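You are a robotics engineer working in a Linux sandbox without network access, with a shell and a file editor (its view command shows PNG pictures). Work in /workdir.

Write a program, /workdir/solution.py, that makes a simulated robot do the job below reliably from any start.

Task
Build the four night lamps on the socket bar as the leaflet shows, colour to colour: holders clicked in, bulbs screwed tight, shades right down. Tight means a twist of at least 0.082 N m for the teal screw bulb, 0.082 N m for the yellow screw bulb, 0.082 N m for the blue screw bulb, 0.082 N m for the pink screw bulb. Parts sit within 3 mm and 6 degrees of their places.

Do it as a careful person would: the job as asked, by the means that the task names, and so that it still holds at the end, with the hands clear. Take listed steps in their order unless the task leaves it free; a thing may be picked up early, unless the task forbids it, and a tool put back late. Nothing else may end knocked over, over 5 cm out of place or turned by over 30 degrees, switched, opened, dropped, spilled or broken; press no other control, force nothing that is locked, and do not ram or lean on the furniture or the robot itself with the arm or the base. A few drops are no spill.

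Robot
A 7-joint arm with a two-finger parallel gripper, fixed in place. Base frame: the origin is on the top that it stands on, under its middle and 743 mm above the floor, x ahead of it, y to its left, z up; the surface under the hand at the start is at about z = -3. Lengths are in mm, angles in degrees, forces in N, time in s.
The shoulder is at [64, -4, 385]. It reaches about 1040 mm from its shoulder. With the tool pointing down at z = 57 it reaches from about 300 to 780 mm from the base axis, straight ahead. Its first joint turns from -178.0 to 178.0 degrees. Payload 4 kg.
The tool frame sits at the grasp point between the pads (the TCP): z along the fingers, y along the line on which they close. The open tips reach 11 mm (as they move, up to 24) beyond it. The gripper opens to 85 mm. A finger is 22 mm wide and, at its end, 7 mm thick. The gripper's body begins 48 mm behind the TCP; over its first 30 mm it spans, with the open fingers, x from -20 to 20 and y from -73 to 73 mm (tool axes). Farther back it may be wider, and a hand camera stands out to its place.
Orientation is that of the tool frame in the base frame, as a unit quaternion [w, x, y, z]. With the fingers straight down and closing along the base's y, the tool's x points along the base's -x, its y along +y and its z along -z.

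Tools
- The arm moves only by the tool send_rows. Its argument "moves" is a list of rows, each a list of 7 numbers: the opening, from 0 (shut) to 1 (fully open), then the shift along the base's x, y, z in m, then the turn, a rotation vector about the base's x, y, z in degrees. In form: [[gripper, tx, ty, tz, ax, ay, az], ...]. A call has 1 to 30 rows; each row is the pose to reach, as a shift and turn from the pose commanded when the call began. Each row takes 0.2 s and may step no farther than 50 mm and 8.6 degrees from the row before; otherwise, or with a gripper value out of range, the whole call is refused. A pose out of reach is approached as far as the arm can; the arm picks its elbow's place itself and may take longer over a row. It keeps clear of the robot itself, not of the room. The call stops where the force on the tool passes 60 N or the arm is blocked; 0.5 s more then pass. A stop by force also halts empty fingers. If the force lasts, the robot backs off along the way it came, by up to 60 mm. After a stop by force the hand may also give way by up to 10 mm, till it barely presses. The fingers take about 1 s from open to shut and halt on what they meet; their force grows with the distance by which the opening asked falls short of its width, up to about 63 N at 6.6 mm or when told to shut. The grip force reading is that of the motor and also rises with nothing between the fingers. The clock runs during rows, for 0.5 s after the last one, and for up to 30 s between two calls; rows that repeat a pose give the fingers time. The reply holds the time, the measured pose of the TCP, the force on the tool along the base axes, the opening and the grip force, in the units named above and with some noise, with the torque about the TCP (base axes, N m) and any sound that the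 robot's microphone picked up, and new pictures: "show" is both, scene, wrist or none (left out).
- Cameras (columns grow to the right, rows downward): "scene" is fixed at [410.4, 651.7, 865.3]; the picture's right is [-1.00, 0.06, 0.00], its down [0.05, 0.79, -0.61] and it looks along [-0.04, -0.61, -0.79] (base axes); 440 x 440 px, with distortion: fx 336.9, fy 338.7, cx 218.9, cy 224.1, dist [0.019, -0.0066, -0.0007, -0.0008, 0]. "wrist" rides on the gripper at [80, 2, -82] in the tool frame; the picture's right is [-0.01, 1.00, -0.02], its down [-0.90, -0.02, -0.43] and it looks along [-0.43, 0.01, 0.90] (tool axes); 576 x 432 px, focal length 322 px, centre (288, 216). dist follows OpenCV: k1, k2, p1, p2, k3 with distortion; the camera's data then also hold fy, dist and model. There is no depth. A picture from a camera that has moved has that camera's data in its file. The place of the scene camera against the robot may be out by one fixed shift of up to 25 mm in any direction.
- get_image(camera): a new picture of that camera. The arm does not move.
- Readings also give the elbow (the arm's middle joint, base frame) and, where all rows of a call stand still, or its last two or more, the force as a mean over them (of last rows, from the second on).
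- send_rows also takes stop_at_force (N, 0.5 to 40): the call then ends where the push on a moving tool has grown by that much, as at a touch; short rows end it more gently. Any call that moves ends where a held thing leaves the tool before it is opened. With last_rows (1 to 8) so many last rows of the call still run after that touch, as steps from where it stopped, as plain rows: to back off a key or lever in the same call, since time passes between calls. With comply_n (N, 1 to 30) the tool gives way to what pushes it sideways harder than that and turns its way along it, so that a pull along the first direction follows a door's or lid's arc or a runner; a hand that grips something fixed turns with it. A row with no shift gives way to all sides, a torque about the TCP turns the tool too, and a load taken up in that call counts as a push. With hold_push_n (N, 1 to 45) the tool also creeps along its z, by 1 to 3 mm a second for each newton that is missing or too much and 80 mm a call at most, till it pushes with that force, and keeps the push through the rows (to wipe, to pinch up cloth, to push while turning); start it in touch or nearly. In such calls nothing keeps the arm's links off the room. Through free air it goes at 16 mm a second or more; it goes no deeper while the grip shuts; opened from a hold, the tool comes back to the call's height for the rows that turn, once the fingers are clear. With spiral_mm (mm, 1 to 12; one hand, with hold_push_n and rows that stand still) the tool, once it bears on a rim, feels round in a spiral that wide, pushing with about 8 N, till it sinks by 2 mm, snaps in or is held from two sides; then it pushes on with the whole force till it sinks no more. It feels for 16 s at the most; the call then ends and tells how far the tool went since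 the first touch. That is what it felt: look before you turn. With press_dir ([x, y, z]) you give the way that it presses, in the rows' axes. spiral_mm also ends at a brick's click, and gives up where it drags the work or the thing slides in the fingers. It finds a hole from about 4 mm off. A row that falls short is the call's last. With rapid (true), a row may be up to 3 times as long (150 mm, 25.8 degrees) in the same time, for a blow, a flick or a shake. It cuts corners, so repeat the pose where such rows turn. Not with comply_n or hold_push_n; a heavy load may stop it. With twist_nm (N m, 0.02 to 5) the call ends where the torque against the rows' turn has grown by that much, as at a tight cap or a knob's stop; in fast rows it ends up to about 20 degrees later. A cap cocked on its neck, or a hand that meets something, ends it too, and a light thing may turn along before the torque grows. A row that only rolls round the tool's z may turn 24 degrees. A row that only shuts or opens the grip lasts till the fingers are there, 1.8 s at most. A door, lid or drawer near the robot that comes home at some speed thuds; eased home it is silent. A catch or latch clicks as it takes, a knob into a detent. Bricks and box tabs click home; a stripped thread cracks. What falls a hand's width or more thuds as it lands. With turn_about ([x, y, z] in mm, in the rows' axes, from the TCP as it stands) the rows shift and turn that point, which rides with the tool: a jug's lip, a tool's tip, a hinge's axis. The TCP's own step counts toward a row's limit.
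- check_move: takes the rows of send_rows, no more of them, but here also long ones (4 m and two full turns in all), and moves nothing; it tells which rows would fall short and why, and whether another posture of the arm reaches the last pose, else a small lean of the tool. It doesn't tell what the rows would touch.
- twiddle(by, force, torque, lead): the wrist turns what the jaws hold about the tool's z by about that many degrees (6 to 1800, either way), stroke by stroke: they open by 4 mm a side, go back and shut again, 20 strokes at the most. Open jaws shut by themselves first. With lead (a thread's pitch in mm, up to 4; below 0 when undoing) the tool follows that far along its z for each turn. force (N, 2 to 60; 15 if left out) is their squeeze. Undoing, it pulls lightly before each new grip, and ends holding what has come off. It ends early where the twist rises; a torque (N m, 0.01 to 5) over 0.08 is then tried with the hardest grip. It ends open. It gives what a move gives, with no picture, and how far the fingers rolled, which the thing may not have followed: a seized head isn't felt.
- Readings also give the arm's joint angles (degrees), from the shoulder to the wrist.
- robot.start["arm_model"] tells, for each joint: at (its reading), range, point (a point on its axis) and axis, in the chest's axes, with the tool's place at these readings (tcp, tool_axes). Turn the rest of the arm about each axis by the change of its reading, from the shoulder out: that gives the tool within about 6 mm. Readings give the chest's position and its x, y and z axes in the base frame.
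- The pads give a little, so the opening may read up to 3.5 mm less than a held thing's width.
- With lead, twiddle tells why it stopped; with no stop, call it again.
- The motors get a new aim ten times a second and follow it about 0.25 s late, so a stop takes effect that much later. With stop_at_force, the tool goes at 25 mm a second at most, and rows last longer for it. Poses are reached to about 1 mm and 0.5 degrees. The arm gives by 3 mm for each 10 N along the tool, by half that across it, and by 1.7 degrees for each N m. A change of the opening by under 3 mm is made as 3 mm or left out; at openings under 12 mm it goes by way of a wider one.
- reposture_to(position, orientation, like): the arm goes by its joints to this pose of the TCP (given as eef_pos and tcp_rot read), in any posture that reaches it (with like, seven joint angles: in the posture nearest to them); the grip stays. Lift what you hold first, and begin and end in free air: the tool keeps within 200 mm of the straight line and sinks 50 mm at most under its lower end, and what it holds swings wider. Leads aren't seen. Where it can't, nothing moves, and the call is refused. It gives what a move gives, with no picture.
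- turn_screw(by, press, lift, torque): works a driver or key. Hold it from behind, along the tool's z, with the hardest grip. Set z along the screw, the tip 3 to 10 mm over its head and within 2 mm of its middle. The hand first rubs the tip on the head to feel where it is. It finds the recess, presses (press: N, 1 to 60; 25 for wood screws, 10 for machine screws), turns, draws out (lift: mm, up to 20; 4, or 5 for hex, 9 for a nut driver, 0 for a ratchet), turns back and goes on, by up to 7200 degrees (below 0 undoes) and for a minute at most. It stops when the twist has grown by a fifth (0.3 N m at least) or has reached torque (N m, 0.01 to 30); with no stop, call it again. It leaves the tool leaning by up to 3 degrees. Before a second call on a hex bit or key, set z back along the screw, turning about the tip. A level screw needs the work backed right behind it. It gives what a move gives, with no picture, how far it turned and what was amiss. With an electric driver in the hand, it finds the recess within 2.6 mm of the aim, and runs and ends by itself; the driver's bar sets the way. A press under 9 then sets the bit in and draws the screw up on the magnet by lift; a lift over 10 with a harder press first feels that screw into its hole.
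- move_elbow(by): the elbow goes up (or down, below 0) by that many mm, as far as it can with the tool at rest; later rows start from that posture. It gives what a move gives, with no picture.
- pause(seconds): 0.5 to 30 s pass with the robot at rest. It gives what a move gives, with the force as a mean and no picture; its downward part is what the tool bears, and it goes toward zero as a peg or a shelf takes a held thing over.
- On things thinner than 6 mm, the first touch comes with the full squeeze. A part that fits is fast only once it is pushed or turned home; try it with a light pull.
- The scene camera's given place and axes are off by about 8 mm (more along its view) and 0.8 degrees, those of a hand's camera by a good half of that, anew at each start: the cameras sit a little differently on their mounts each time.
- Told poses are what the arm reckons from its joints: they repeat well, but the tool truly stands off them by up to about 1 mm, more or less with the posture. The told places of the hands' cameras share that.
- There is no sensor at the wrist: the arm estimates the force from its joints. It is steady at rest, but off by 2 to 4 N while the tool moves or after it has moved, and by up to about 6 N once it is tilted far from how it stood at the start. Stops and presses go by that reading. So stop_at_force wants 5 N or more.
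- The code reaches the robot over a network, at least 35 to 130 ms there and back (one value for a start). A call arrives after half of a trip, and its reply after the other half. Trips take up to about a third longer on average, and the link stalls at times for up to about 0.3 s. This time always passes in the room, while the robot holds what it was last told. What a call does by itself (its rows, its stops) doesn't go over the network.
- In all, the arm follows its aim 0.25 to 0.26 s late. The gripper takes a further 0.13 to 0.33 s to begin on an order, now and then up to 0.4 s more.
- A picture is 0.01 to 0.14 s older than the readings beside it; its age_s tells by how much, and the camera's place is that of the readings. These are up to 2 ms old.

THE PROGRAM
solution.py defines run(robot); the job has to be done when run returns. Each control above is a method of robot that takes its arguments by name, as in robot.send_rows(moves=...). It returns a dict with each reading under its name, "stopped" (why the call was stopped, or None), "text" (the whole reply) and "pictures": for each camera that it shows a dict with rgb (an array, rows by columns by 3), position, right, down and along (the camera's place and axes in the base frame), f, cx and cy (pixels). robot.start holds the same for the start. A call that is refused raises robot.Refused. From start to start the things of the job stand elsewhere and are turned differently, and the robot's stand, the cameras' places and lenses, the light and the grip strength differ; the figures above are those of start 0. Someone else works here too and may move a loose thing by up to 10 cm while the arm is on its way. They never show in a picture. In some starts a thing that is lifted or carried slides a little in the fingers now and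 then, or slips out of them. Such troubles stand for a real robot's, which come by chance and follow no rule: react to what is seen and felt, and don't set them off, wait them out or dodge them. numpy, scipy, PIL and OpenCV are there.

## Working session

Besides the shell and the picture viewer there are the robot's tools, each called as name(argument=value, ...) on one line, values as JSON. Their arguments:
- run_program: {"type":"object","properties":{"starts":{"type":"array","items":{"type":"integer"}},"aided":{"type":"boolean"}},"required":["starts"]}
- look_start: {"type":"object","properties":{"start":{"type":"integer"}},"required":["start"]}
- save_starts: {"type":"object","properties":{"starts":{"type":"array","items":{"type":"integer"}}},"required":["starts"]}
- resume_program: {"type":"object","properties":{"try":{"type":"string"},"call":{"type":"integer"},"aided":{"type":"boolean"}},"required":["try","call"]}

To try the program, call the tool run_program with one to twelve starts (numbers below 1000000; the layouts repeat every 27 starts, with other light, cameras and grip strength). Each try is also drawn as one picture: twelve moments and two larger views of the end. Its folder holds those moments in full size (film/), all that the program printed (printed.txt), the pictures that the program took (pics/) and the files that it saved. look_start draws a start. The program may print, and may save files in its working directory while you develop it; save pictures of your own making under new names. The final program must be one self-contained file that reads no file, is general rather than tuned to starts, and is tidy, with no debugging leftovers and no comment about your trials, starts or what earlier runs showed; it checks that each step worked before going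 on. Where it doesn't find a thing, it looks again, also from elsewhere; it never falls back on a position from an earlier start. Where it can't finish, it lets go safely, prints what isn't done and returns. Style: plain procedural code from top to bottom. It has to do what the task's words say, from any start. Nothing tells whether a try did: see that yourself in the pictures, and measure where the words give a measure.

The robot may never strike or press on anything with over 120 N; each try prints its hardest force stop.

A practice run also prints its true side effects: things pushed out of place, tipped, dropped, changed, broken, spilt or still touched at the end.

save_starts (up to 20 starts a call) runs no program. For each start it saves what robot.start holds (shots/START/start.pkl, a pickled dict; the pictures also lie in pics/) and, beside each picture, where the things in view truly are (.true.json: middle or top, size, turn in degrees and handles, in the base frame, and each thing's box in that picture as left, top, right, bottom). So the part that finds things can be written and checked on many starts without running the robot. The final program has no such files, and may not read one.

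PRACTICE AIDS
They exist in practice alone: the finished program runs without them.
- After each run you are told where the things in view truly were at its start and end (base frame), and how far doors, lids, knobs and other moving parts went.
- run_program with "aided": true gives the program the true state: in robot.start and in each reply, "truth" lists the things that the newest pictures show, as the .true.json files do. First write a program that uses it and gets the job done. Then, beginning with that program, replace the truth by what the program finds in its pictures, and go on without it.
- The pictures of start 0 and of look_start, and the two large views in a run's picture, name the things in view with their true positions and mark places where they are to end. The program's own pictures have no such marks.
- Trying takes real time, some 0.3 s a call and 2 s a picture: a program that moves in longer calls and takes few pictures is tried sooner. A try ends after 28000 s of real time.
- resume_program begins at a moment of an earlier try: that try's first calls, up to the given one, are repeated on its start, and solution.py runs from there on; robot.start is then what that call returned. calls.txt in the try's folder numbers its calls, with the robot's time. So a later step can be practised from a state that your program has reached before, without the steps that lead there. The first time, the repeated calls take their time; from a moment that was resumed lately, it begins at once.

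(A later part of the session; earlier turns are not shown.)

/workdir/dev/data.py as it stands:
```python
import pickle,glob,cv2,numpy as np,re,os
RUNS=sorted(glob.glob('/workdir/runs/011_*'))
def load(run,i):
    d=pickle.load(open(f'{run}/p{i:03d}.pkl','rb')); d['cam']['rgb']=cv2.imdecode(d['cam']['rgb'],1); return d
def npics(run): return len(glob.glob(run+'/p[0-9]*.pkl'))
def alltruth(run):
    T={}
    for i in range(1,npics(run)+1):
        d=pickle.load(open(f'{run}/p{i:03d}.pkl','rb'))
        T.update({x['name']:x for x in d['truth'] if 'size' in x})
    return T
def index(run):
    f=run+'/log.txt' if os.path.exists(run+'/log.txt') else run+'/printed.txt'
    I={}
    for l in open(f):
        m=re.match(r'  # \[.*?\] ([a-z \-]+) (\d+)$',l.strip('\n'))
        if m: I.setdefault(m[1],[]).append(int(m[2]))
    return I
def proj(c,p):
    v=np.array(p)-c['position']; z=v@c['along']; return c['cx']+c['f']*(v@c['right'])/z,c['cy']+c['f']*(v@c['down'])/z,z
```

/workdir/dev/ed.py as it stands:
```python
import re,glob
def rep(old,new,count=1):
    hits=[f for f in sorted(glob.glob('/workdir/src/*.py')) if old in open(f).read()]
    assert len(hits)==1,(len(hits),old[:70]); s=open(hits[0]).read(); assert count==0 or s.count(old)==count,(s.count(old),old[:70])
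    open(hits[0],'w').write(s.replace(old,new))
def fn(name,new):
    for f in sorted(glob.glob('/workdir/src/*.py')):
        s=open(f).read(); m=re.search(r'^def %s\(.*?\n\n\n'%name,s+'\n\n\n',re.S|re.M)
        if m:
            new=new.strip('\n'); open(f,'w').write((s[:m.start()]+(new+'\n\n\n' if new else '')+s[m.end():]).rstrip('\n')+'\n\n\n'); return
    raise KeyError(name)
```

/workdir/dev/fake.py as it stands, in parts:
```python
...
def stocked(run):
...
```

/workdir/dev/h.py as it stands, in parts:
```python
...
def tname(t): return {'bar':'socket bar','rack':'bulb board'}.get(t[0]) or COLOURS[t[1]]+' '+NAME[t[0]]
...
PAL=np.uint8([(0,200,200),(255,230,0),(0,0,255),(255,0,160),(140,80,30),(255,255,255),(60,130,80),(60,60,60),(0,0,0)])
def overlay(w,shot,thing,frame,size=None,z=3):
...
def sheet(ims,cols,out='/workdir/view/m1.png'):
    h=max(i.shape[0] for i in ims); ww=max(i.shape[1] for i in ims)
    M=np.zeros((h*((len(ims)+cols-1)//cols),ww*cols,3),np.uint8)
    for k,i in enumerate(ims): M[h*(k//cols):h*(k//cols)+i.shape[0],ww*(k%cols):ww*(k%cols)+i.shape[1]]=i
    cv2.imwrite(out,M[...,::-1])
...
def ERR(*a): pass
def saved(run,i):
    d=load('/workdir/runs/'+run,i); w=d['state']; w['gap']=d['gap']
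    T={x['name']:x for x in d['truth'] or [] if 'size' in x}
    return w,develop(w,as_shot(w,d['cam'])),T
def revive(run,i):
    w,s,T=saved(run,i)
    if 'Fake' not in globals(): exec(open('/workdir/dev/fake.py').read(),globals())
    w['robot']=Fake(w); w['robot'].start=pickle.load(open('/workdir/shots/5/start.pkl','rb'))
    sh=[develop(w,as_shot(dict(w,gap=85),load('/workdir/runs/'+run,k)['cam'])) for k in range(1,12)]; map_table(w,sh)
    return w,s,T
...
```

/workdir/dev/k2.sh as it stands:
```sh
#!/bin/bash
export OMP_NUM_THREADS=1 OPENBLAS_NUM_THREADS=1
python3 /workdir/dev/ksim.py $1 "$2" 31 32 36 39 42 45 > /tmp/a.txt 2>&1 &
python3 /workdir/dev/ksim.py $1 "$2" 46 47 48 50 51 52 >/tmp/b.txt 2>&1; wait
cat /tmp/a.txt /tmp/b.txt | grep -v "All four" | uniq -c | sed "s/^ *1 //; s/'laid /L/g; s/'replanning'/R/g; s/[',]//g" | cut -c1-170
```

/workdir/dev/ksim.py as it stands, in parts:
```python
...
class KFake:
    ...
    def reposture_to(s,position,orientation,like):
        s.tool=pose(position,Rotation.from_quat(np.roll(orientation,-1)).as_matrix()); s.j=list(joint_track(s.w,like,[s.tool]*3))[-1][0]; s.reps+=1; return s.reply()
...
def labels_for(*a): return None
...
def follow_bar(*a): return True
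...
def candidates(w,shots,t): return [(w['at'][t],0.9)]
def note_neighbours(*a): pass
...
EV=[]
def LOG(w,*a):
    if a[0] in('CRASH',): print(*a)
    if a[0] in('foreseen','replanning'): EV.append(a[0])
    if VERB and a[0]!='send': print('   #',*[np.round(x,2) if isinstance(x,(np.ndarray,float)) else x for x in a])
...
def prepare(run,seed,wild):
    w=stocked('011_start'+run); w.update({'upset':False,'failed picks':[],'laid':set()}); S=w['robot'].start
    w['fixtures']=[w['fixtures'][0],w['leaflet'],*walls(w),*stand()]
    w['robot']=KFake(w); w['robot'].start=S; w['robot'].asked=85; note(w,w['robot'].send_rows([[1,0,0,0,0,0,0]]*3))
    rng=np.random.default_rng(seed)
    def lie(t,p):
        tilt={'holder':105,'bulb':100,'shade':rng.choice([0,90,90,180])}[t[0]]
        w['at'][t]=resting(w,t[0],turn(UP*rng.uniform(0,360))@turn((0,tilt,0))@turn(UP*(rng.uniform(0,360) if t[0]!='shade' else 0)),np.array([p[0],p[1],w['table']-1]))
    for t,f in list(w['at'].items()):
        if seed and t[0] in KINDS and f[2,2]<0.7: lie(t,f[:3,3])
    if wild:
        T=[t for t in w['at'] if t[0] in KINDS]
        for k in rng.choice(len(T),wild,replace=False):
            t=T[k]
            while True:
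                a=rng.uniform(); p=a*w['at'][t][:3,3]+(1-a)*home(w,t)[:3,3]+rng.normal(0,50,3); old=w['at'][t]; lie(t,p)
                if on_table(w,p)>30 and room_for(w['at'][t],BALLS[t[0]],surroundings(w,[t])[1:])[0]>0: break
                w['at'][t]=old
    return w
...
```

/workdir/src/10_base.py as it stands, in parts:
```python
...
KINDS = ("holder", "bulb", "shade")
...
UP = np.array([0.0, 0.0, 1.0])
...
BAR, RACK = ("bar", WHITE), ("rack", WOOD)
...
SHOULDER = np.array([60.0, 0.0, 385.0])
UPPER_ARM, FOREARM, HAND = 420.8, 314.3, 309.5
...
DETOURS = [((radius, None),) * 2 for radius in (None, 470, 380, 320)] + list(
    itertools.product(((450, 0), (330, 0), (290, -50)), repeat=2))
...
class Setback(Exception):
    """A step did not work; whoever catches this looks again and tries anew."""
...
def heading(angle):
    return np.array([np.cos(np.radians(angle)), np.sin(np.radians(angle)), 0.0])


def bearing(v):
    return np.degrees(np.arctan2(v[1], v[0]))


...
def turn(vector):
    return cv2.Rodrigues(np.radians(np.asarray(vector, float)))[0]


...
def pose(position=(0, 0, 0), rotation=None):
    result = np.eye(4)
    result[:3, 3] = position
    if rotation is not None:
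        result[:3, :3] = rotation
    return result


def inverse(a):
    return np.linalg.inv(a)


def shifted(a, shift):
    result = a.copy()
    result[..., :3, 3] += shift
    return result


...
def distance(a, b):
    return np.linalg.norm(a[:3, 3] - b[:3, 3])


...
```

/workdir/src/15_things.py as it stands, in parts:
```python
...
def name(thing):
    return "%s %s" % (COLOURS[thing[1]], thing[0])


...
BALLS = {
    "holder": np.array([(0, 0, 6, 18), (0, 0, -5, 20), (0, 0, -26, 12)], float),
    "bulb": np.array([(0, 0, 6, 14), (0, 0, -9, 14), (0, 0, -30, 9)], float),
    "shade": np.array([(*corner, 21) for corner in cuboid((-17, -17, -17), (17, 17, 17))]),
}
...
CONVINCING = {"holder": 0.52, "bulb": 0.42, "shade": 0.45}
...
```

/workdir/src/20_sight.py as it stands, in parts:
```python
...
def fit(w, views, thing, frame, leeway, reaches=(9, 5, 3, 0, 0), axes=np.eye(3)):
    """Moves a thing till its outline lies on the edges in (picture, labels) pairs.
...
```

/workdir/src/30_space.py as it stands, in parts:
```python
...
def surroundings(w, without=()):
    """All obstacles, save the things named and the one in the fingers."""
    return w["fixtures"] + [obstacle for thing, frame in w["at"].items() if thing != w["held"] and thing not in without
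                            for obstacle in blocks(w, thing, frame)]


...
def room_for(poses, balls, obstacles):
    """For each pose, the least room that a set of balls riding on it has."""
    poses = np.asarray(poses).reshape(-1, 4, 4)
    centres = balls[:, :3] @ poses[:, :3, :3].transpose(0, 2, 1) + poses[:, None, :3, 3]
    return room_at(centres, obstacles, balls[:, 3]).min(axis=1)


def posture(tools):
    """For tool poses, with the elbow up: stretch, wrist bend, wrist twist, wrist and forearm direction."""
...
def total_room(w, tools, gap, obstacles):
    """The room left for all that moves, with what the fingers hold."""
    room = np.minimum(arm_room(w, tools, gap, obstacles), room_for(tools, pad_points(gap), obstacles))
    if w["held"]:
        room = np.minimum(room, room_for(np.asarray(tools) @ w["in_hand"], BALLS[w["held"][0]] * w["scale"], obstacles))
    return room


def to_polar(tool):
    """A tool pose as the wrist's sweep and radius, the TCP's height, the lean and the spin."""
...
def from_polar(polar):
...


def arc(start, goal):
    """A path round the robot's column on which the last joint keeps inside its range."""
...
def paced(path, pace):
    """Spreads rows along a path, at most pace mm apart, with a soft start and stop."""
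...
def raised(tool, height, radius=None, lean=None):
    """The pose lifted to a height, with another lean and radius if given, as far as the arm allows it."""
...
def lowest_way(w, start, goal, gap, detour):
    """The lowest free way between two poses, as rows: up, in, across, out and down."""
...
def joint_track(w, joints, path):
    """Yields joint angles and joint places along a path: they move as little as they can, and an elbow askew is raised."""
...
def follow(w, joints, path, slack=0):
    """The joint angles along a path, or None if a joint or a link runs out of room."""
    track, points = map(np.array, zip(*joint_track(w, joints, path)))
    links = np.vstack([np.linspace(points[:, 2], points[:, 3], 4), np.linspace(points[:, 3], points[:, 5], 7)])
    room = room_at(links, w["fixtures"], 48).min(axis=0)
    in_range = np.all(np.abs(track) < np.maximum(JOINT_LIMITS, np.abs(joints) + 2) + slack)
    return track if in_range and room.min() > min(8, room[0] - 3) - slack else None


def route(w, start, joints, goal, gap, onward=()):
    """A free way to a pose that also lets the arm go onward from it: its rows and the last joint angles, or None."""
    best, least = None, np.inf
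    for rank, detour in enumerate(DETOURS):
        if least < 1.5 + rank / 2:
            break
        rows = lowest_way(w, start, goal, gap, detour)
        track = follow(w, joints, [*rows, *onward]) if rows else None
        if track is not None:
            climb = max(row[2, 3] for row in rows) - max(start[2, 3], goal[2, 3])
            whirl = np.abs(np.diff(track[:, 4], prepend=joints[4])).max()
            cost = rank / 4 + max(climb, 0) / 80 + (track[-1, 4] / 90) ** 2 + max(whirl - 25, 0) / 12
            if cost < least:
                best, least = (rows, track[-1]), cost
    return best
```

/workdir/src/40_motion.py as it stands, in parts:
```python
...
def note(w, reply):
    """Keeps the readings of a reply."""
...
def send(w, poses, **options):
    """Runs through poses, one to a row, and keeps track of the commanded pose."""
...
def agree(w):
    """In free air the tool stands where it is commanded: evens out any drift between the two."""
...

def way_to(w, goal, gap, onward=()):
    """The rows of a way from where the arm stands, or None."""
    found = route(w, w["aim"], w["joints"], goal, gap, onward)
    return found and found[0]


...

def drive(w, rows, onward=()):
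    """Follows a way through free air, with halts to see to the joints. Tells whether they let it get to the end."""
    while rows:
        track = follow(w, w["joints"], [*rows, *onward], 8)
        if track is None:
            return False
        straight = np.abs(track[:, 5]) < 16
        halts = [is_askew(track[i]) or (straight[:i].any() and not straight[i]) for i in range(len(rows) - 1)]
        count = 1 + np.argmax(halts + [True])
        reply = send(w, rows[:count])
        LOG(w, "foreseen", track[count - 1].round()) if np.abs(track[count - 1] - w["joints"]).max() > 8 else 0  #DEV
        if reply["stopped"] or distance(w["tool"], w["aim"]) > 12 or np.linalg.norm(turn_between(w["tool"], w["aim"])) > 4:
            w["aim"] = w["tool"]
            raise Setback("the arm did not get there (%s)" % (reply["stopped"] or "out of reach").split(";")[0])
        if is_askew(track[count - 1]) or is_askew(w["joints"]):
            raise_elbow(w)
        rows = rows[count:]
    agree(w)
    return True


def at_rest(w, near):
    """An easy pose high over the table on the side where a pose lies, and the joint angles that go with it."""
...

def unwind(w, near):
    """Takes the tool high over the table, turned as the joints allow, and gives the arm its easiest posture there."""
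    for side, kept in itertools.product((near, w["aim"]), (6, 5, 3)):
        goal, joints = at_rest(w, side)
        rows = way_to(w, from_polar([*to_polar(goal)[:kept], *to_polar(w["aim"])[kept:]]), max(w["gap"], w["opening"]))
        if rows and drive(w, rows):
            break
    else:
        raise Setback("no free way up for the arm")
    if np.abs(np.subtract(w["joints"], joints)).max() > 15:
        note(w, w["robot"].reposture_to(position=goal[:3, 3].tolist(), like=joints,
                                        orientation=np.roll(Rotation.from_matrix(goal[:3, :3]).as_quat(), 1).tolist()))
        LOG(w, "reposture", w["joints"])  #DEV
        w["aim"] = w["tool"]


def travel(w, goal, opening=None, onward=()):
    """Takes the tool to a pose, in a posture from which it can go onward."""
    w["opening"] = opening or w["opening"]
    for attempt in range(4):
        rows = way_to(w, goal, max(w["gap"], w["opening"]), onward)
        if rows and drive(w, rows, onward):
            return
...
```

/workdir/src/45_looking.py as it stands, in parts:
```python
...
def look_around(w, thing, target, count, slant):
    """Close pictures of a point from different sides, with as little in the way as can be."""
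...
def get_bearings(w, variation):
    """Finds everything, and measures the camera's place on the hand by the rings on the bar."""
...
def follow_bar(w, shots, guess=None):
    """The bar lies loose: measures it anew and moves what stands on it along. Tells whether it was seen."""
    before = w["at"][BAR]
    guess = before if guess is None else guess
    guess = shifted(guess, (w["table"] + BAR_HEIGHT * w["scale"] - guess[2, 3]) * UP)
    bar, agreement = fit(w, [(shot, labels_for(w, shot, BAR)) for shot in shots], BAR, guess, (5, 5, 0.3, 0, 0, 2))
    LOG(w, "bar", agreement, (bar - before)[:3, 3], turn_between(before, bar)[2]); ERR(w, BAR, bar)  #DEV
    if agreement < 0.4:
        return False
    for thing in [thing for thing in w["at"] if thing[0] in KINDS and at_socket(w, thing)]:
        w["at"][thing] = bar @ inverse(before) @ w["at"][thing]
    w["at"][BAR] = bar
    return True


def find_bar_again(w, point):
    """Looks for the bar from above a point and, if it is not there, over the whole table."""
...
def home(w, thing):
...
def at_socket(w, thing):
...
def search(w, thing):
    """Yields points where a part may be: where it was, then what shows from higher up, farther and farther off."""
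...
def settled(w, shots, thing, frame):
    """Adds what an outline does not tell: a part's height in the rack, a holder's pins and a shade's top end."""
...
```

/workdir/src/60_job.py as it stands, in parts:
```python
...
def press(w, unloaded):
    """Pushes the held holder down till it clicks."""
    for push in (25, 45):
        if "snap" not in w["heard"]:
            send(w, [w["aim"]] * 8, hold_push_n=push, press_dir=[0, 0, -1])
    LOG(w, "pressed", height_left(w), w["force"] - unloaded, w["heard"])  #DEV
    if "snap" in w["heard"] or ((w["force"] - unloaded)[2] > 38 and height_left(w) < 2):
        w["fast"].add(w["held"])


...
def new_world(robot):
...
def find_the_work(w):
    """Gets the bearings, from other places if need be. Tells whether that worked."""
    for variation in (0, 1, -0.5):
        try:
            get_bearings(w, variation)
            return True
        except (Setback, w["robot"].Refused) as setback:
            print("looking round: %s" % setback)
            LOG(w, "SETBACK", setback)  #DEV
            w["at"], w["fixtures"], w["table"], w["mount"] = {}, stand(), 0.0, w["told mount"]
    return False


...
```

```bash
cd /workdir && export OMP_NUM_THREADS=1 OPENBLAS_NUM_THREADS=1; cat > /tmp/k1.py <<'EOF'
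exec(open('/workdir/dev/h.py').read())
w,s,T=revive('015_start56',27)
t=w['held']; w['held']=None; w['at'][t]=home(w,t); w['aim']=pose((339.4,39.1,110),w['aim'][:3,:3]); w['joints']=[-65, 76, -33, 113, -16, 47, 149]; w['gap']=43
print(to_polar(w['aim']),posture(w['aim'])[:3])
goal,j=at_rest(w,w['aim'])
for d in DETOURS:
    rows=lowest_way(w,w['aim'],goal,43,d)
    if rows:
        Tr=np.array([j for j,_ in joint_track(w,w['joints'],rows)]); print(d,len(rows),np.abs(Tr).max(0).round(),Tr[-1].round())
    else: print(d,None)
S=pickle.load(open('/workdir/shots/25/start.pkl','rb')) if os.path.exists('/workdir/shots/25/start.pkl') else None
print(S and (S['eef_pos'],S['tcp_rot'],S['joint angles']))
class R: start=S
w=new_world(R); print(total_room(w,[w['aim']],85,surroundings(w)),to_polar(w['aim']),posture(w['aim'])[:3])
lean=10*heading(-50); goal=from_polar((70,350,410,lean[1],-8-lean[0],-50))
for d in DETOURS[:5]:
    rows=lowest_way(w,w['aim'],goal,85,d)
    if rows:
        Tr=np.array([j for j,_ in joint_track(w,w['joints'],rows)]); print(d,len(rows),np.abs(Tr).max(0).round(),Tr[-1].round(),follow(w,w['joints'],rows) is not None)
    else: print(d,None)
for f in sorted(glob.glob('/workdir/shots/*/start.pkl')):
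    R.start=pickle.load(open(f,'rb')); w=new_world(R); print(f.split('/')[-2],R.start['eef_pos'],total_room(w,[w['aim']],85,surroundings(w)).round(),bool(way_to(w,goal,85)),end='; ')
EOF
python3 /tmp/k1.py; grep -h "] bar" runs/015*/log.txt | awk '{print int($4*20)/20}' | sort -n | uniq -c | tr '\n' ' '
```

```text
[-42.1  355.55 110.    49.73  40.11 128.84] (array([381.68]), array([60.81]), array([-131.23]))
((None, None), (None, None)) 16 [ 50.  64.  18. 126.  47.  51. 171.] [ 24.   7.  18. 115.  -4.  38.   5.]
((470, None), (470, None)) 29 [ 52.  65.  28. 123.  44.  73. 174.] [ 32.   7.  28. 115.  -7.  39.   7.]
((380, None), (380, None)) 21 [ 52.  67.  26. 120.  45.  55. 173.] [ 31.   7.  26. 115.  -6.  39.   7.]
((320, None), (320, None)) 18 [ 54.  68.  16. 131.  49.  48. 180.] [ 22.   7.  16. 115.  -4.  38.   4.]
((450, 0), (450, 0)) 32 [ 53.  64.  15. 124.  44.  71. 173.] [ 19.   7.  13. 115.  -3.  38.   3.]
((450, 0), (330, 0)) 32 [ 53.  64.  15. 124.  44.  71. 173.] [ 12.   7.   5. 115.  -1.  38.   2.]
((450, 0), (290, -50)) 36 [ 53.  64.  37. 128.  44.  71. 173.] [ 40.   8.  37. 115.  -9.  39.   9.]
((330, 0), (450, 0)) 27 [ 64.  64.  66. 129.  44.  74. 174.] [ 64.  11.  66. 116. -20.  41.  21.]
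((330, 0), (330, 0)) 26 [ 61.  64.  63. 129.  44.  63. 174.] [ 60.  10.  61. 116. -17.  40.  18.]
((330, 0), (290, -50)) 30 [ 52.  64.  74. 130. 145.  49. 174.] [ -49.   21.  -74.  113. -144.  -45.  146.]
((290, -50), (450, 0)) 40 [ 65.  64.  65. 130.  54.  76. 173.] [ 37.   7.  33. 115.  -8.  39.   8.]
((290, -50), (330, 0)) 40 [ 68.  64.  73. 130.  54.  76. 173.] [ 66.  13.  70. 116. -23.  42.  24.]
((290, -50), (290, -50)) 42 [ 65.  64.  71. 130.  80.  76. 173.] [ 61.  10.  62. 116. -18.  40.  19.]
([-86.2, 451.3, 288.8], [0.0, 0.0, 1.0, -0.001], [97.9, 29.7, -15.1, 90.7, 8.5, 60.8, 64.7])
[18.79] [107.93 474.98 288.8    0.04   0.11  72.07] (array([520.67]), array([60.39]), array([-72.05]))
((None, None), (None, None)) None
((470, None), (470, None)) None
((380, None), (380, None)) None
((320, None), (320, None)) None
((450, 0), (450, 0)) None
0 [306.0, 305.0, 353.6] [30.] True; 1 [78.8, 452.8, 276.4] [30.] True; 10 [411.2, 234.5, 267.7] [30.] True; 11 [406.8, 394.3, 281.4] [30.] True; 12 [277.0, 452.5, 327.4] [30.] True; 13 [539.1, -66.6, 272.2] [30.] True; 14 [510.4, 186.2, 326.3] [30.] True; 15 [542.4, 31.3, 270.7] [30.] True; 16 [543.9, 4.7, 257.9] [30.] False; 17 [480.4, 254.2, 316.5] [30.] True; 18 [423.8, 340.3, 324.5] [30.] True; 19 [526.7, 133.4, 344.4] [30.] True; 2 [265.0, 331.2, 350.6] [30.] True; 20 [199.4, 464.6, 288.6] [30.] True; 21 [502.7, 150.7, 346.0] [30.] True; 22 [387.4, 325.8, 246.8] [30.] True; 23 [499.3, 189.5, 247.3] [30.] True; 24 [400.5, 293.3, 286.3] [30.] True; 25 [-86.2, 451.3, 288.8] [19.] False; 26 [508.4, 41.5, 312.3] [30.] True; 3 [405.3, 361.5, 343.1] [30.] True; 4 [120.9, 426.9, 351.2] [30.] True; 5 [393.1, 215.3, 279.5] [30.] True; 6 [394.3, 188.6, 340.6] [30.] True; 7 [384.1, 384.3, 342.3] [30.] True; 8 [396.6, 412.5, 248.2] [30.]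 True; 9 [119.3, 531.2, 259.4] [30.] True;       3 0.3       3 0.35       6 0.4       6 0.45      21 0.5       8 0.55       3 0.6      15 0.65      17 0.7      54 0.75      83 0.8      69 0.85       7 0.9 
```

save_starts(starts=[52,79,106])

```text
shots/52: start.pkl, pics/000_scene.true.json, pics/000_wrist.true.json
shots/79: start.pkl, pics/000_scene.true.json, pics/000_wrist.true.json
shots/106: start.pkl, pics/000_scene.true.json, pics/000_wrist.true.json
```

```bash
cd /workdir && export OMP_NUM_THREADS=1 OPENBLAS_NUM_THREADS=1; cat > /tmp/k1.py <<'EOF'
exec(open('/workdir/dev/h.py').read())
class R: pass
lean=10*heading(-50); goal=from_polar((70,350,410,lean[1],-8-lean[0],-50))
for n in (25,52,79,106,16):
    R.start=S=pickle.load(open('/workdir/shots/%d/start.pkl'%n,'rb')); w=new_world(R); O=surroundings(w)
    print(n,S['eef_pos'],S['joint angles'],to_polar(w['aim']),total_room(w,arc(w['aim'],goal),85,O).round())
    print([total_room(w,[raised(w['aim'],h)],85,O).round() for h in range(290,480,40)])
    rows=lowest_way(w,w['aim'],goal,85,DETOURS[0])
    if rows: Tr=np.array([j for j,_ in joint_track(w,w['joints'],rows)]); print(Tr.round()[::3])
EOF
python3 /tmp/k1.py
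```

```text
25 [-86.2, 451.3, 288.8] [97.9, 29.7, -15.1, 90.7, 8.5, 60.8, 64.7] [107.93 474.98 288.8    0.04   0.11  72.07] [19. 17. 16. 16. 18. 20. 23. 27. 30. 30. 30. 30. 30. 30. 30. 30. 30.]
[array([19.]), array([10.]), array([4.]), array([-0.]), array([-2.])]
52 [-166.2, 429.1, 306.1] [97.9, 32.6, -31.7, 86.4, 17.9, 66.1, 47.0] [117.73 484.78 306.1    0.1   -0.05  62.15] [ 9.  3. -1. -3. -3. -1.  3.  8. 14. 21. 28. 30. 30. 30. 30. 30. 30.]
[array([9.]), array([4.]), array([-3.]), array([-7.]), array([-9.])]
79 [-0.1, 446.6, 272.8] [91.4, 27.5, -8.9, 97.1, 5.0, 55.8, 77.9] [ 97.66 450.63 272.8    0.    -0.    82.34] [30. 30. 30. 30. 30. 30. 30. 30. 30. 30. 30. 30. 30. 30. 30. 30. 30. 30.]
[array([30.]), array([23.]), array([17.]), array([14.]), array([12.])]
[[ 91.  27.  -8.  97.   4.  56.  75.]
 [ 92.  23.  -2.  99.   2.  56.  59.]
 [ 92.  20.   5. 100.   1.  56.  42.]
 [ 93.  17.  11. 100.  -0.  56.  24.]
 [ 94.  14.  17. 101.  -0.  56.   6.]
 [ 95.  12.  22. 101.   1.  57. -13.]
 [ 96.   9.  27. 102.   2.  57. -32.]
 [ 97.   7.  30. 102.   4.  58. -48.]]
106 [-198.2, 423.1, 243.6] [102.8, 38.1, -30.1, 89.8, 21.5, 57.8, 40.7] [121.37 494.81 243.6    0.04  -0.16  58.52] [30. 23. 16. 11.  7.  5.  5.  7. 10. 14. 19. 25. 30. 30. 30. 30. 30. 30. 30.]
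[array([20.]), array([12.]), array([6.]), array([1.]), array([-0.])]
16 [543.9, 4.7, 257.9] [-32.3, 45.5, -58.1, 90.5, 40.9, 67.4, 145.5] [  0.56 483.92 257.9    0.    -0.   179.44] [30. 30. 30. 30. 30. 30. 30. 30. 30. 30. 30. 30. 30. 30. 30. 30. 30. 30. 30. 30. 30. 30. 30. 30. 30. 30. 30. 30. 30. 30.]
[array([30.]), array([30.]), array([30.]), array([30.]), array([30.])]
[[-11.  33. -21.  92.  14.  57. 162.]
 [  2.  28. -15.  94.  10.  56. 132.]
 [ 15.  24. -10.  96.   8.  56. 102.]
 [ 27.  20.  -6.  98.   7.  56.  70.]
 [ 39.  16.  -3.  99.   6.  56.  38.]
 [ 51.  13.  -1. 100.   7.  57.   6.]
 [ 61.   9.  -1. 100.   8.  57. -27.]
 [ 68.   7.  -2. 101.   9.  58. -54.]]
```

View /workdir/shots/52/pics/000_scene.png

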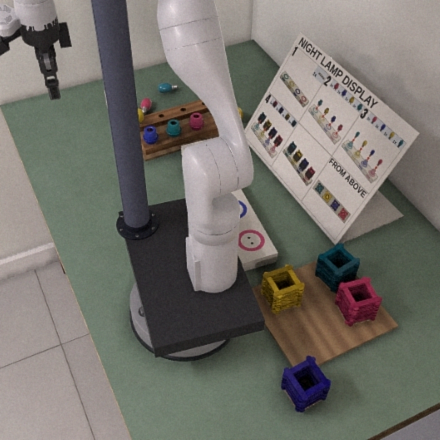

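```bash
cd /workdir && sed -n 1,191p src/20_sight.py
```

```text
# ---------------------------------------------------------------- pictures

def camera_pose(data):
    return pose(data["position"], Rotation.from_matrix(np.array([data["right"], data["down"], data["along"]]).T).as_matrix())


def as_shot(w, data):
    return {"raw": data["rgb"], "tool": camera_pose(data) @ inverse(w["told mount"]), "gap": w["gap"],
            "focal": data["f"], "middle": np.array([data["cx"] - 0.5, data["cy"] - 0.5])}


def camera(w, shot):
    return shot["tool"] @ w["mount"]


def project(w, shot, points):
    """Where points show in a picture, and how deep they lie."""
    eye = camera(w, shot)
    local = (points - eye[:3, 3]) @ eye[:3, :3]
    depth = np.maximum(local[..., 2:], 5.0)
    return shot["middle"] + shot["focal"] * local[..., :2] / depth, depth[..., 0]


def rays(w, shot, pixels):
    flat = (pixels - shot["middle"]) / shot["focal"]
    return unit(np.concatenate([flat, np.ones_like(flat[..., :1])], axis=-1) @ camera(w, shot)[:3, :3].T)


def sample(image, pixels, beyond=0):
    """An image's values at pixels: interpolated for colours, the nearest for labels."""
    grid = np.clip(pixels, -99, 9999).astype(np.float32).reshape(-1, pixels.shape[-2], 2)
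    mode = cv2.INTER_LINEAR if image.dtype == np.float32 else cv2.INTER_NEAREST
    values = cv2.remap(image, grid, None, mode, borderValue=beyond)
    return values.reshape(pixels.shape[:-1] + image.shape[2:])


def paint(w, shot, image, pieces, value, margin):
    """Fills the outlines of convex pieces, grown by a margin in pixels."""
    for piece in pieces:
        pixels, depth = project(w, shot, piece)
        if depth.min() > 5:
            hull = cv2.convexHull(np.round(pixels).astype(np.int32))
            cv2.fillConvexPoly(image, hull, value)
            cv2.polylines(image, [hull], True, value, 2 * margin + 1)


def finger_pieces(gap):
    half, tip = gap / 2, fingertip(gap)
    pad = cuboid((-11, half, tip - 38), (11, half + 7.5, tip))
    rib = cuboid((-8, half + 7, tip - 48), (8, half + 15, tip - 6))
    knuckle = np.vstack([cuboid((-19, half + 2, tip - 52), (19, half + 32, tip - 38)),
                         cuboid((-19, 8, -85), (19, 66, -75))])
    return [piece * (1, side, 1) for piece in (pad, rib, knuckle) for side in (-1, 1)]


def develop(w, shot):
    """Balances a picture's colours and gives each pixel a label; thin marks on white are stronger than they look."""
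    shot["rgb"] = (shot["raw"] / w["white"]).astype(np.float32)
    hue, strength, light = cv2.split(cv2.cvtColor(cv2.GaussianBlur(shot["rgb"], (0, 0), 0.8), cv2.COLOR_RGB2HSV))
    white = ((strength < 0.09) & (light > 0.55)).astype(np.uint8)
    thin_marks = cv2.morphologyEx(white, cv2.MORPH_BLACKHAT, np.ones((15, 15), np.uint8))
    strength = np.minimum(strength * (1 + 0.8 * thin_marks), 1)
    labels = np.where(white, WHITE, OTHER).astype(np.uint8)
    for label, low, high, weakest, strongest in HUES:
        labels[((hue - low) % 360 < high - low) & (strength > weakest) & (strength <= strongest)
               & (strength * light > 0.022)] = label
    paint(w, shot, labels, [place(shot["tool"], piece) for piece in finger_pieces(shot["gap"])], HIDDEN, 3)
    shot["labels"] = labels
    return shot


# ---------------------------------------------------------------- fitting outlines to pictures

def socket(w, colour, bar=None):
    return (w["at"][BAR] if bar is None else bar) @ pose((SOCKETS[w["order"].index(colour)] * w["scale"], 0, 0))


def solid(w, thing, frame):
    return [place(frame, piece * w["scale"]) for piece in SHAPES[thing[0]]]


def labels_for(w, shot, thing):
    """A picture's labels, with all hidden that may cover this thing or be mistaken for it."""
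    labels = shot["labels"].copy()
    if thing not in (BAR, w["held"]):
        labels[(labels < len(COLOURS)) & (labels != thing[1])] = HIDDEN
    for other, frame in w["at"].items():
        if other != thing and other[0] in KINDS and (other[1] == thing[1] or thing == BAR):
            paint(w, shot, labels, solid(w, other, shot["tool"] @ w["in_hand"] if other == w["held"] else frame), HIDDEN, 2)
    if thing[0] in KINDS:
        ring = np.zeros_like(labels)
        paint(w, shot, ring, [place(socket(w, thing[1]), RING * w["scale"])], 1, 1)
        paint(w, shot, ring, [place(socket(w, thing[1]), RING_HOLE * w["scale"] * 0.95)], 0, 0)
        labels[ring > 0] = HIDDEN
    return labels


def outline(w, shot, pieces, covers=()):
    """Points on the joint outline of convex pieces, and its outward normals, where no cover lies beside it."""
    points, normals, sides = [], [], []
    for piece in [*pieces, *covers]:
        pixels = project(w, shot, piece)[0]
        hull = cv2.convexHull(pixels.astype(np.float32), returnPoints=False)[:, 0]
        steps = pixels[np.roll(hull, -1)] - pixels[hull]
        marks = np.concatenate([[0], np.cumsum(np.hypot(*steps.T))])
        count = int(np.clip(marks[-1] / 4, 16, 70))
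        where = np.interp((np.arange(count) + 0.5) / count * marks[-1], marks, np.arange(len(marks)))
        index = np.minimum(where.astype(int), len(hull) - 1)
        outward = unit(steps[:, ::-1] * (1, -1))
        points.append(piece[hull][index] + (where - index)[:, None] * (piece[np.roll(hull, -1)] - piece[hull])[index])
        normals.append(outward[index])
        sides.append((outward, np.sum(outward * pixels[hull], axis=1)))
    points, normals = np.vstack(points[:len(pieces)]), np.vstack(normals[:len(pieces)])
    beside = project(w, shot, points)[0] + 1.5 * normals
    free = np.all([(beside @ outward.T - reach).max(axis=1) > 0 for outward, reach in sides], axis=0)
    return points[free], normals[free]


def contours(w, shot, thing, frame):
    """A thing's outline as points, normals and the label that lies inside."""
    covers = [place(frame, THREAD * w["scale"])] if thing[0] == "bulb" else []
    lines = [(*outline(w, shot, solid(w, thing, frame), covers), thing[1])]
    if thing == BAR:
        for colour in w["order"]:
            for circle, side in ((RING, 1), (RING_HOLE, -1)):
                points, normals = outline(w, shot, [place(socket(w, colour, frame), circle * w["scale"])])
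                lines.append((points, side * normals, colour))
    return (np.vstack([points for points, _, _ in lines]), np.vstack([normals for _, normals, _ in lines]),
            np.concatenate([np.full(len(points), label) for points, _, label in lines]))


def seek_edges(shot, labels, pixels, normals, inside, reach):
    """Searches along normals for the label's end: how far out it is, if it was found, if it could be seen."""
    window = max(3, reach // 2)
    steps = np.arange(-reach - window, reach + window) + 0.5
    seen = sample(labels, pixels[:, None] + steps[:, None] * normals[:, None], HIDDEN)
    own = seen == inside[:, None]
    offsets, rows = np.arange(-reach, reach + 1), np.arange(len(pixels))
    contrast = sliding_window_view(own, 2 * window, axis=1) @ np.repeat([1.0, -1.0], window) / window
    best = np.argmax(contrast - 0.2 * np.abs(offsets) / reach, axis=1)
    near = sliding_window_view(seen == HIDDEN, 6, axis=1).any(axis=2)[:, window - 3:]
    visible = ~near[:, reach]
    found = visible & (contrast[rows, best] > 0.6) & ~near[rows, best]
    fine = offsets[best][:, None] + np.arange(-3, 3.1, 0.5)
    colours = sample(shot["rgb"], pixels[:, None] + fine[..., None] * normals[:, None])
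    change = np.sum((colours[:, 2:] - colours[:, :-2]) ** 2, axis=2) ** 1.5 + 1e-12
    return np.sum(change * fine[:, 1:-1], axis=1) / change.sum(axis=1), found, visible


def fit(w, views, thing, frame, leeway, reaches=(9, 5, 3, 0, 0), axes=np.eye(3)):
    """Moves a thing till its outline lies on the edges in (picture, labels) pairs.

    The leeway tells how far each value may be off: shift and turn along the axes and, if given, the size
    of all things and the shift and turn of the camera on the hand. Each round looks for edges as far as its
    reach. Returns the pose and the share of the outline that agrees.
    """
    leeway = np.pad(np.asarray(leeway, float), (0, 13 - len(leeway)))
    screens = blocks(w, RACK, w["at"][RACK])[1:] if thing[0] in KINDS else []
    moved, agreement = np.zeros(13), 0.0
    for reach in reaches:
        slopes, misses, spans, expected = [], [], [], 8
        for shot, labels in views:
            span = int(np.clip(reach * shot["focal"] / project(w, shot, frame[:3, 3])[1], 3, 40))
            points, normals, inside = contours(w, shot, thing, frame)
            pixels, depth = project(w, shot, points)
            offsets, found, visible = seek_edges(shot, labels, pixels, normals, inside, span)
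            eye, arm = camera(w, shot), points - frame[:3, 3]
            visible &= ~screened(points, eye[:3, 3], screens)
            found &= visible
            local = np.column_stack([normals * shot["focal"], -np.sum(normals * (pixels - shot["middle"]), axis=1)])
            slope = local / depth[:, None] @ eye[:3, :3].T
            slopes.append(np.column_stack([
                slope @ axes, np.radians(np.cross(arm, slope)) @ axes, np.sum(slope * arm, axis=1),
                -slope @ eye[:3, :3], np.radians(np.cross(slope, points - eye[:3, 3])) @ eye[:3, :3]])[found])
            misses.append(offsets[found])
            spans += [span] * found.sum()
            expected += 0.95 * visible.sum() + 0.05 * len(visible)
        slopes, misses = np.vstack(slopes) * leeway, np.concatenate(misses)
        step = np.zeros(13)
        for strictness in (1, 1.5, 2, 2.5):
            weighted = slopes.T * 0.5 / (1 + (strictness * (misses - slopes @ step) / spans) ** 2) ** 2
            step = np.linalg.solve(weighted @ slopes + np.eye(13), weighted @ misses - moved)
        agreement = np.sum(np.exp(-((misses - slopes @ step) / 1.5) ** 2)) / expected
        moved += step
        change = step * leeway
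        frame = shifted(turned_about(frame, frame[:3, 3], axes @ change[3:6]), axes @ change[:3])
        w["scale"] *= 1 + change[6]
        w["mount"] = w["mount"] @ pose(change[7:10], turn(change[10:]))
    return frame, agreement
```

```bash
cd /workdir && export OMP_NUM_THREADS=1 OPENBLAS_NUM_THREADS=1; cat > /tmp/k1.py <<'EOF'
exec(open('/workdir/dev/h.py').read())
ims=[]
for i in (134,136):
    w,s,T=saved('015_start45',i); ims+=[overlay(w,s,BAR,w['at'][BAR],None,1),PAL[labels_for(w,s,BAR)]]
sheet(ims,2)
EOF
python3 /tmp/k1.py
```

```text
(no output)
```

View /workdir/view/m1.png

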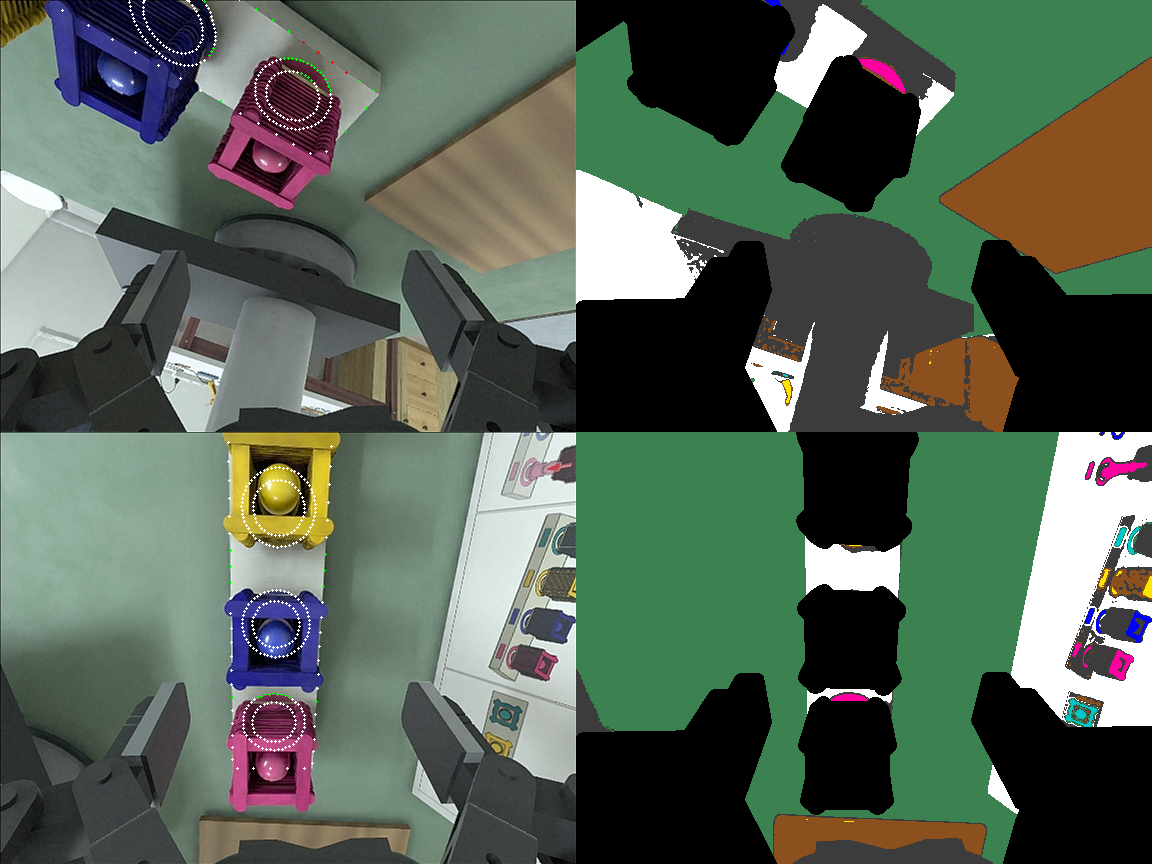

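```bash
cd /workdir && export OMP_NUM_THREADS=1 OPENBLAS_NUM_THREADS=1; cat > /tmp/k1.py <<'EOF'
exec(open('/workdir/dev/h.py').read())
rng=np.random.default_rng(0); A=[];B=[]
for f in sorted(glob.glob('/workdir/runs/015*/log.txt')):
    run=f.split('/')[-2]; L=open(f).read().split('\n')
    for k,l in enumerate(L):
        m=re.search(r'\|p(\d+)\] bar ([\d.]+)',l)
        if m:
            held='in hand' in L[k-2]; B.append((held,float(m[2])))
            if rng.uniform()<0.5:
                w,s,T=saved(run,int(m[1])); V=[(s,labels_for(w,s,BAR))]
                for _ in range(3):
                    d=rng.uniform(15,100); g=shifted(w['at'][BAR],d*heading(rng.uniform(0,360)))@pose(rotation=turn(UP*rng.normal(0,5)))
                    fr,a=fit(w,V,BAR,g,(5,5,.3,0,0,2))
                    if distance(fr,w['at'][BAR])>3: A.append(a)
print(len(A),np.percentile(A,[50,90,97,99,100])); B=np.array(B); print(np.sort(B[B[:,0]==1,1])[:12],np.sort(B[B[:,0]==0,1])[:12])
EOF
python3 /tmp/k1.py
```

```text
366 [0.01 0.09 0.17 0.3  0.57]
[0.32 0.38 0.65 0.67 0.68 0.68 0.68 0.69 0.69 0.71 0.71 0.71] [0.34 0.34 0.36 0.37 0.4  0.43 0.43 0.44 0.44 0.44 0.46 0.46]
```

```bash
cd /workdir && cat > /tmp/e.py <<'EOF'
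exec(open('/workdir/dev/ed.py').read())
rep('''    if agreement < 0.4:
        return False''','''    if agreement < 0.28:
        return False''')
fn('inspect','''
def check_at_socket(w, thing):
    """Measures how a part sits on its lamp. Tells whether it was seen there."""
    leeway = (3, 3, 5, 2, 2, 5) if thing[0] == "shade" else (1, 1, 5, 0.3, 0.3, 0)
    for _ in range(2):
        shots = look_around(w, thing, w["at"][thing][:3, 3], 2, 42)
        bar_seen = follow_bar(w, shots)
        frame, agreement = fit(w, [(shot, labels_for(w, shot, thing)) for shot in shots], thing, w["at"][thing], leeway)
        LOG(w, "seated", thing, agreement, (inverse(home(w, thing)) @ frame)[:3, 3]); ERR(w, thing, frame)  #DEV
        if agreement > 0.4:
            w["at"][thing] = frame
            return True
        if bar_seen:
            break
        find_bar_again(w, w["at"][BAR][:3, 3])
    return False


def inspect(w, thing):
    """Looks closely at a part, wherever it is, and notes its pose and its neighbours'. Tells whether it was found."""
    if thing in w["at"] and at_socket(w, thing) and check_at_socket(w, thing):
        return True
    for point in search(w, thing):
        for _ in range(3):
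            shots = look_around(w, thing, point, 3, 28)
            found = candidates(w, shots, thing)
            if found and found[0][1] > CONVINCING[thing[0]] and np.linalg.norm(found[0][0][:3, 3] - point) < 45:
                note_neighbours(w, shots, point)
                w["at"][thing] = settled(w, shots, thing, found[0][0])
                ERR(w, thing)  #DEV
                return True
            found = candidates(w, shots[-1:], thing)
            if not found or np.linalg.norm(found[0][0][:3, 3] - point) < 10:
                break
            point = found[0][0][:3, 3]
    w["at"].pop(thing, None)
    print("%s: it is nowhere to be seen" % name(thing))
    return False
''')
rep('for push in (25, 45):','for push in (25, 36, 45):')
rep('''room.min() > min(8, room[0] - 3) - slack else None''','''room.min() > min(8, room[0] - 3) - min(slack, 12) else None''')
rep('def route(w, start, joints, goal, gap, onward=()):','def route(w, start, joints, goal, gap, onward=(), slack=0):')
rep('follow(w, joints, [*rows, *onward]) if rows','follow(w, joints, [*rows, *onward], slack) if rows')
rep('def way_to(w, goal, gap, onward=()):','def way_to(w, goal, gap, onward=(), slack=0):')
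rep('goal, gap, onward)\n    return found','goal, gap, onward, slack)\n    return found')
rep('def drive(w, rows, onward=()):','def drive(w, rows, onward=(), slack=0):')
rep('[*rows, *onward], 8)','[*rows, *onward], slack + 8)')
fn('at_rest','''
def at_rest(w, near, bend=40):
    """An easy pose high over the table on the side where a pose lies, and the joint angles that go with it."""
    sweep = float(np.clip(bearing(near[:3, 3] - SHOULDER), -60, 50))
    height = w["table"] + 640 - HAND * np.cos(np.radians(bend - 60))
    return from_polar((sweep, 320, height, 0, bend - 60, 0)), [sweep, 6, 0, 114, 0, bend, 0]


def reposture(w, near):
    """Lets the arm take its resting posture by its joints; a wrist that is turned over only gets there nearly straight."""
    for goal, joints in (at_rest(w, near), at_rest(w, near, 15)):
        try:
            note(w, w["robot"].reposture_to(position=goal[:3, 3].tolist(), like=joints,
                                            orientation=np.roll(Rotation.from_matrix(goal[:3, :3]).as_quat(), 1).tolist()))
        except w["robot"].Refused:
            LOG(w, "reposture refused")  #DEV
            continue
        LOG(w, "reposture", w["joints"])  #DEV
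        w["aim"] = w["tool"]
        return
''')
fn('unwind','''
def unwind(w, near):
    """Takes the tool high over the table, turned as the joints allow, and gives the arm its easiest posture there."""
    for (side, slack), kept in itertools.product(((near, 0), (w["aim"], 12), (w["aim"], 360)), (6, 5, 3)):
        rest, joints = at_rest(w, side)
        goal = from_polar([*to_polar(rest)[:kept], *to_polar(w["aim"])[kept:]])
        rows = way_to(w, goal, max(w["gap"], w["opening"]), slack=slack)
        if rows and drive(w, rows, slack=slack):
            LOG(w, "unwound", slack, kept)  #DEV
            if np.abs(np.subtract(w["joints"], joints)).max() > 30:
                reposture(w, side)
            return
    raise Setback("no free way up for the arm")


def leave_pole(w):
    """An arm that reaches round the robot's pole first swings away from it, on the level."""
    sweep, *others = to_polar(w["aim"])
    if sweep > 90 and send(w, paced(arc(w["aim"], from_polar([80, *others])), 25))["stopped"]:
        raise Setback("the arm was stopped")
    agree(w)
''')
rep('''        try:
            get_bearings(w, variation)''','''        try:
            leave_pole(w)
            get_bearings(w, variation)''')
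rep('(track[-1, 4] / 90) ** 2 +','(track[-1, 4] / 90) ** 4 +')
EOF
python3 /tmp/e.py; python3 - <<'EOF'
s=open('/workdir/dev/ksim.py').read()
s=s.replace("""        if seed and t[0] in KINDS and f[2,2]<0.7: lie(t,f[:3,3])""","""        while seed and t[0] in KINDS and f[2,2]<0.7:
            lie(t,f[:3,3]+rng.normal(0,25,3))
            if room_for(w['at'][t],BALLS[t[0]],surroundings(w,[t])[1:])[0]>10: break
            f=shifted(f,rng.normal(0,10,3))""").replace("""    if a[0] in('foreseen','replanning')""","""    if a[0]=='unwound' and a[1:]!=(0,6): EV.append('U%d/%d'%a[1:])
    if a[0] in('replanning',)""")
open('/workdir/dev/ksim.py','w').write(s)
EOF
python3 dev/build.py && python3 dev/flakes.py | grep -v "unused local"; export OMP_NUM_THREADS=1 OPENBLAS_NUM_THREADS=1;  cat > /tmp/k1.py <<'EOF'
exec(open('/workdir/dev/h.py').read()); exec(open('/workdir/dev/fake.py').read())
for r in '31 32 36 39 42 45 46 47 48 50 51 52'.split():
    w=stocked('011_start'+r)
    for t,f in w['at'].items():
        if t[0] in KINDS:
            x=w['T'].get(tname(t))
            if not x or np.linalg.norm(f[:3,3]-x['centre'])>15: print(r,t,f[:3,3],x and x['centre'])
EOF
python3 /tmp/k1.py;  dev/k2.sh 0 '[1]'
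```

```text
1841 lines
unused ['run', 'wall']
longest 130
== 31 1
   t820 calls 416 elbows 9 reps 0 cpu 37 [104.  87.  49. 143.  77. 104. 152.] [Lblue holder Lteal bulb]
== 32 1
   t840 calls 422 elbows 10 reps 0 cpu 39 [121.  84.  51. 141. 138. 106. 133.] [Lyellow holder Lblue bulb]
== 36 1
   t913 calls 465 elbows 13 reps 1 cpu 48 [ 96.  79.  50. 140. 122. 102. 161.] [Lblue holder R Lblue bulb Lpink bulb]
== 39 1
   t901 calls 449 elbows 6 reps 0 cpu 43 [138. 100.  62. 143.  78. 103. 115.] [Lyellow holder Lteal bulb Lpink bulb]
== 42 1
   t878 calls 434 elbows 10 reps 1 cpu 51 [140.  82.  55. 142. 171. 104. 171.] [Lyellow holder U12/6 Lteal bulb Lpink bulb]
== 45 1
   t909 calls 458 elbows 11 reps 0 cpu 41 [ 96.  92.  58. 142. 106. 101. 159.] [Lyellow holder Lblue bulb Lpink bulb]
== 46 1
   t846 calls 422 elbows 10 reps 1 cpu 44 [114.  93.  58. 142. 159. 100. 160.] [Lyellow holder Lblue holder]
== 47 1
   t907 calls 440 elbows 9 reps 0 cpu 43 [110.  80.  43. 142.  97.  85. 147.] [Lyellow holder Lblue bulb Lpink bulb]
== 48 1
   t878 calls 447 elbows 14 reps 0 cpu 59 [146.  79.  49. 141.  84.  75. 147.] [Lyellow holder Lblue holder Lblue bulb]
== 50 1
   t823 calls 425 elbows 9 reps 0 cpu 33 [152.  91.  45. 141.  79. 107. 118.] [Lblue bulb Lpink bulb]
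== 51 1
   t867 calls 422 elbows 13 reps 0 cpu 40 [ 98.  91.  69. 144. 118. 105. 151.] [Lyellow holder Lblue bulb]
== 52 1
   t900 calls 460 elbows 15 reps 0 cpu 51 [ 96.  93.  48. 141. 153. 104. 153.] [Lyellow holder Lteal bulb]
```

```bash
cd /workdir && (nohup dev/k2.sh 3 '[2,3,4,5,6]' > /tmp/wild.txt 2>&1 &) ; sleep 5; echo started
```

```text
started
```

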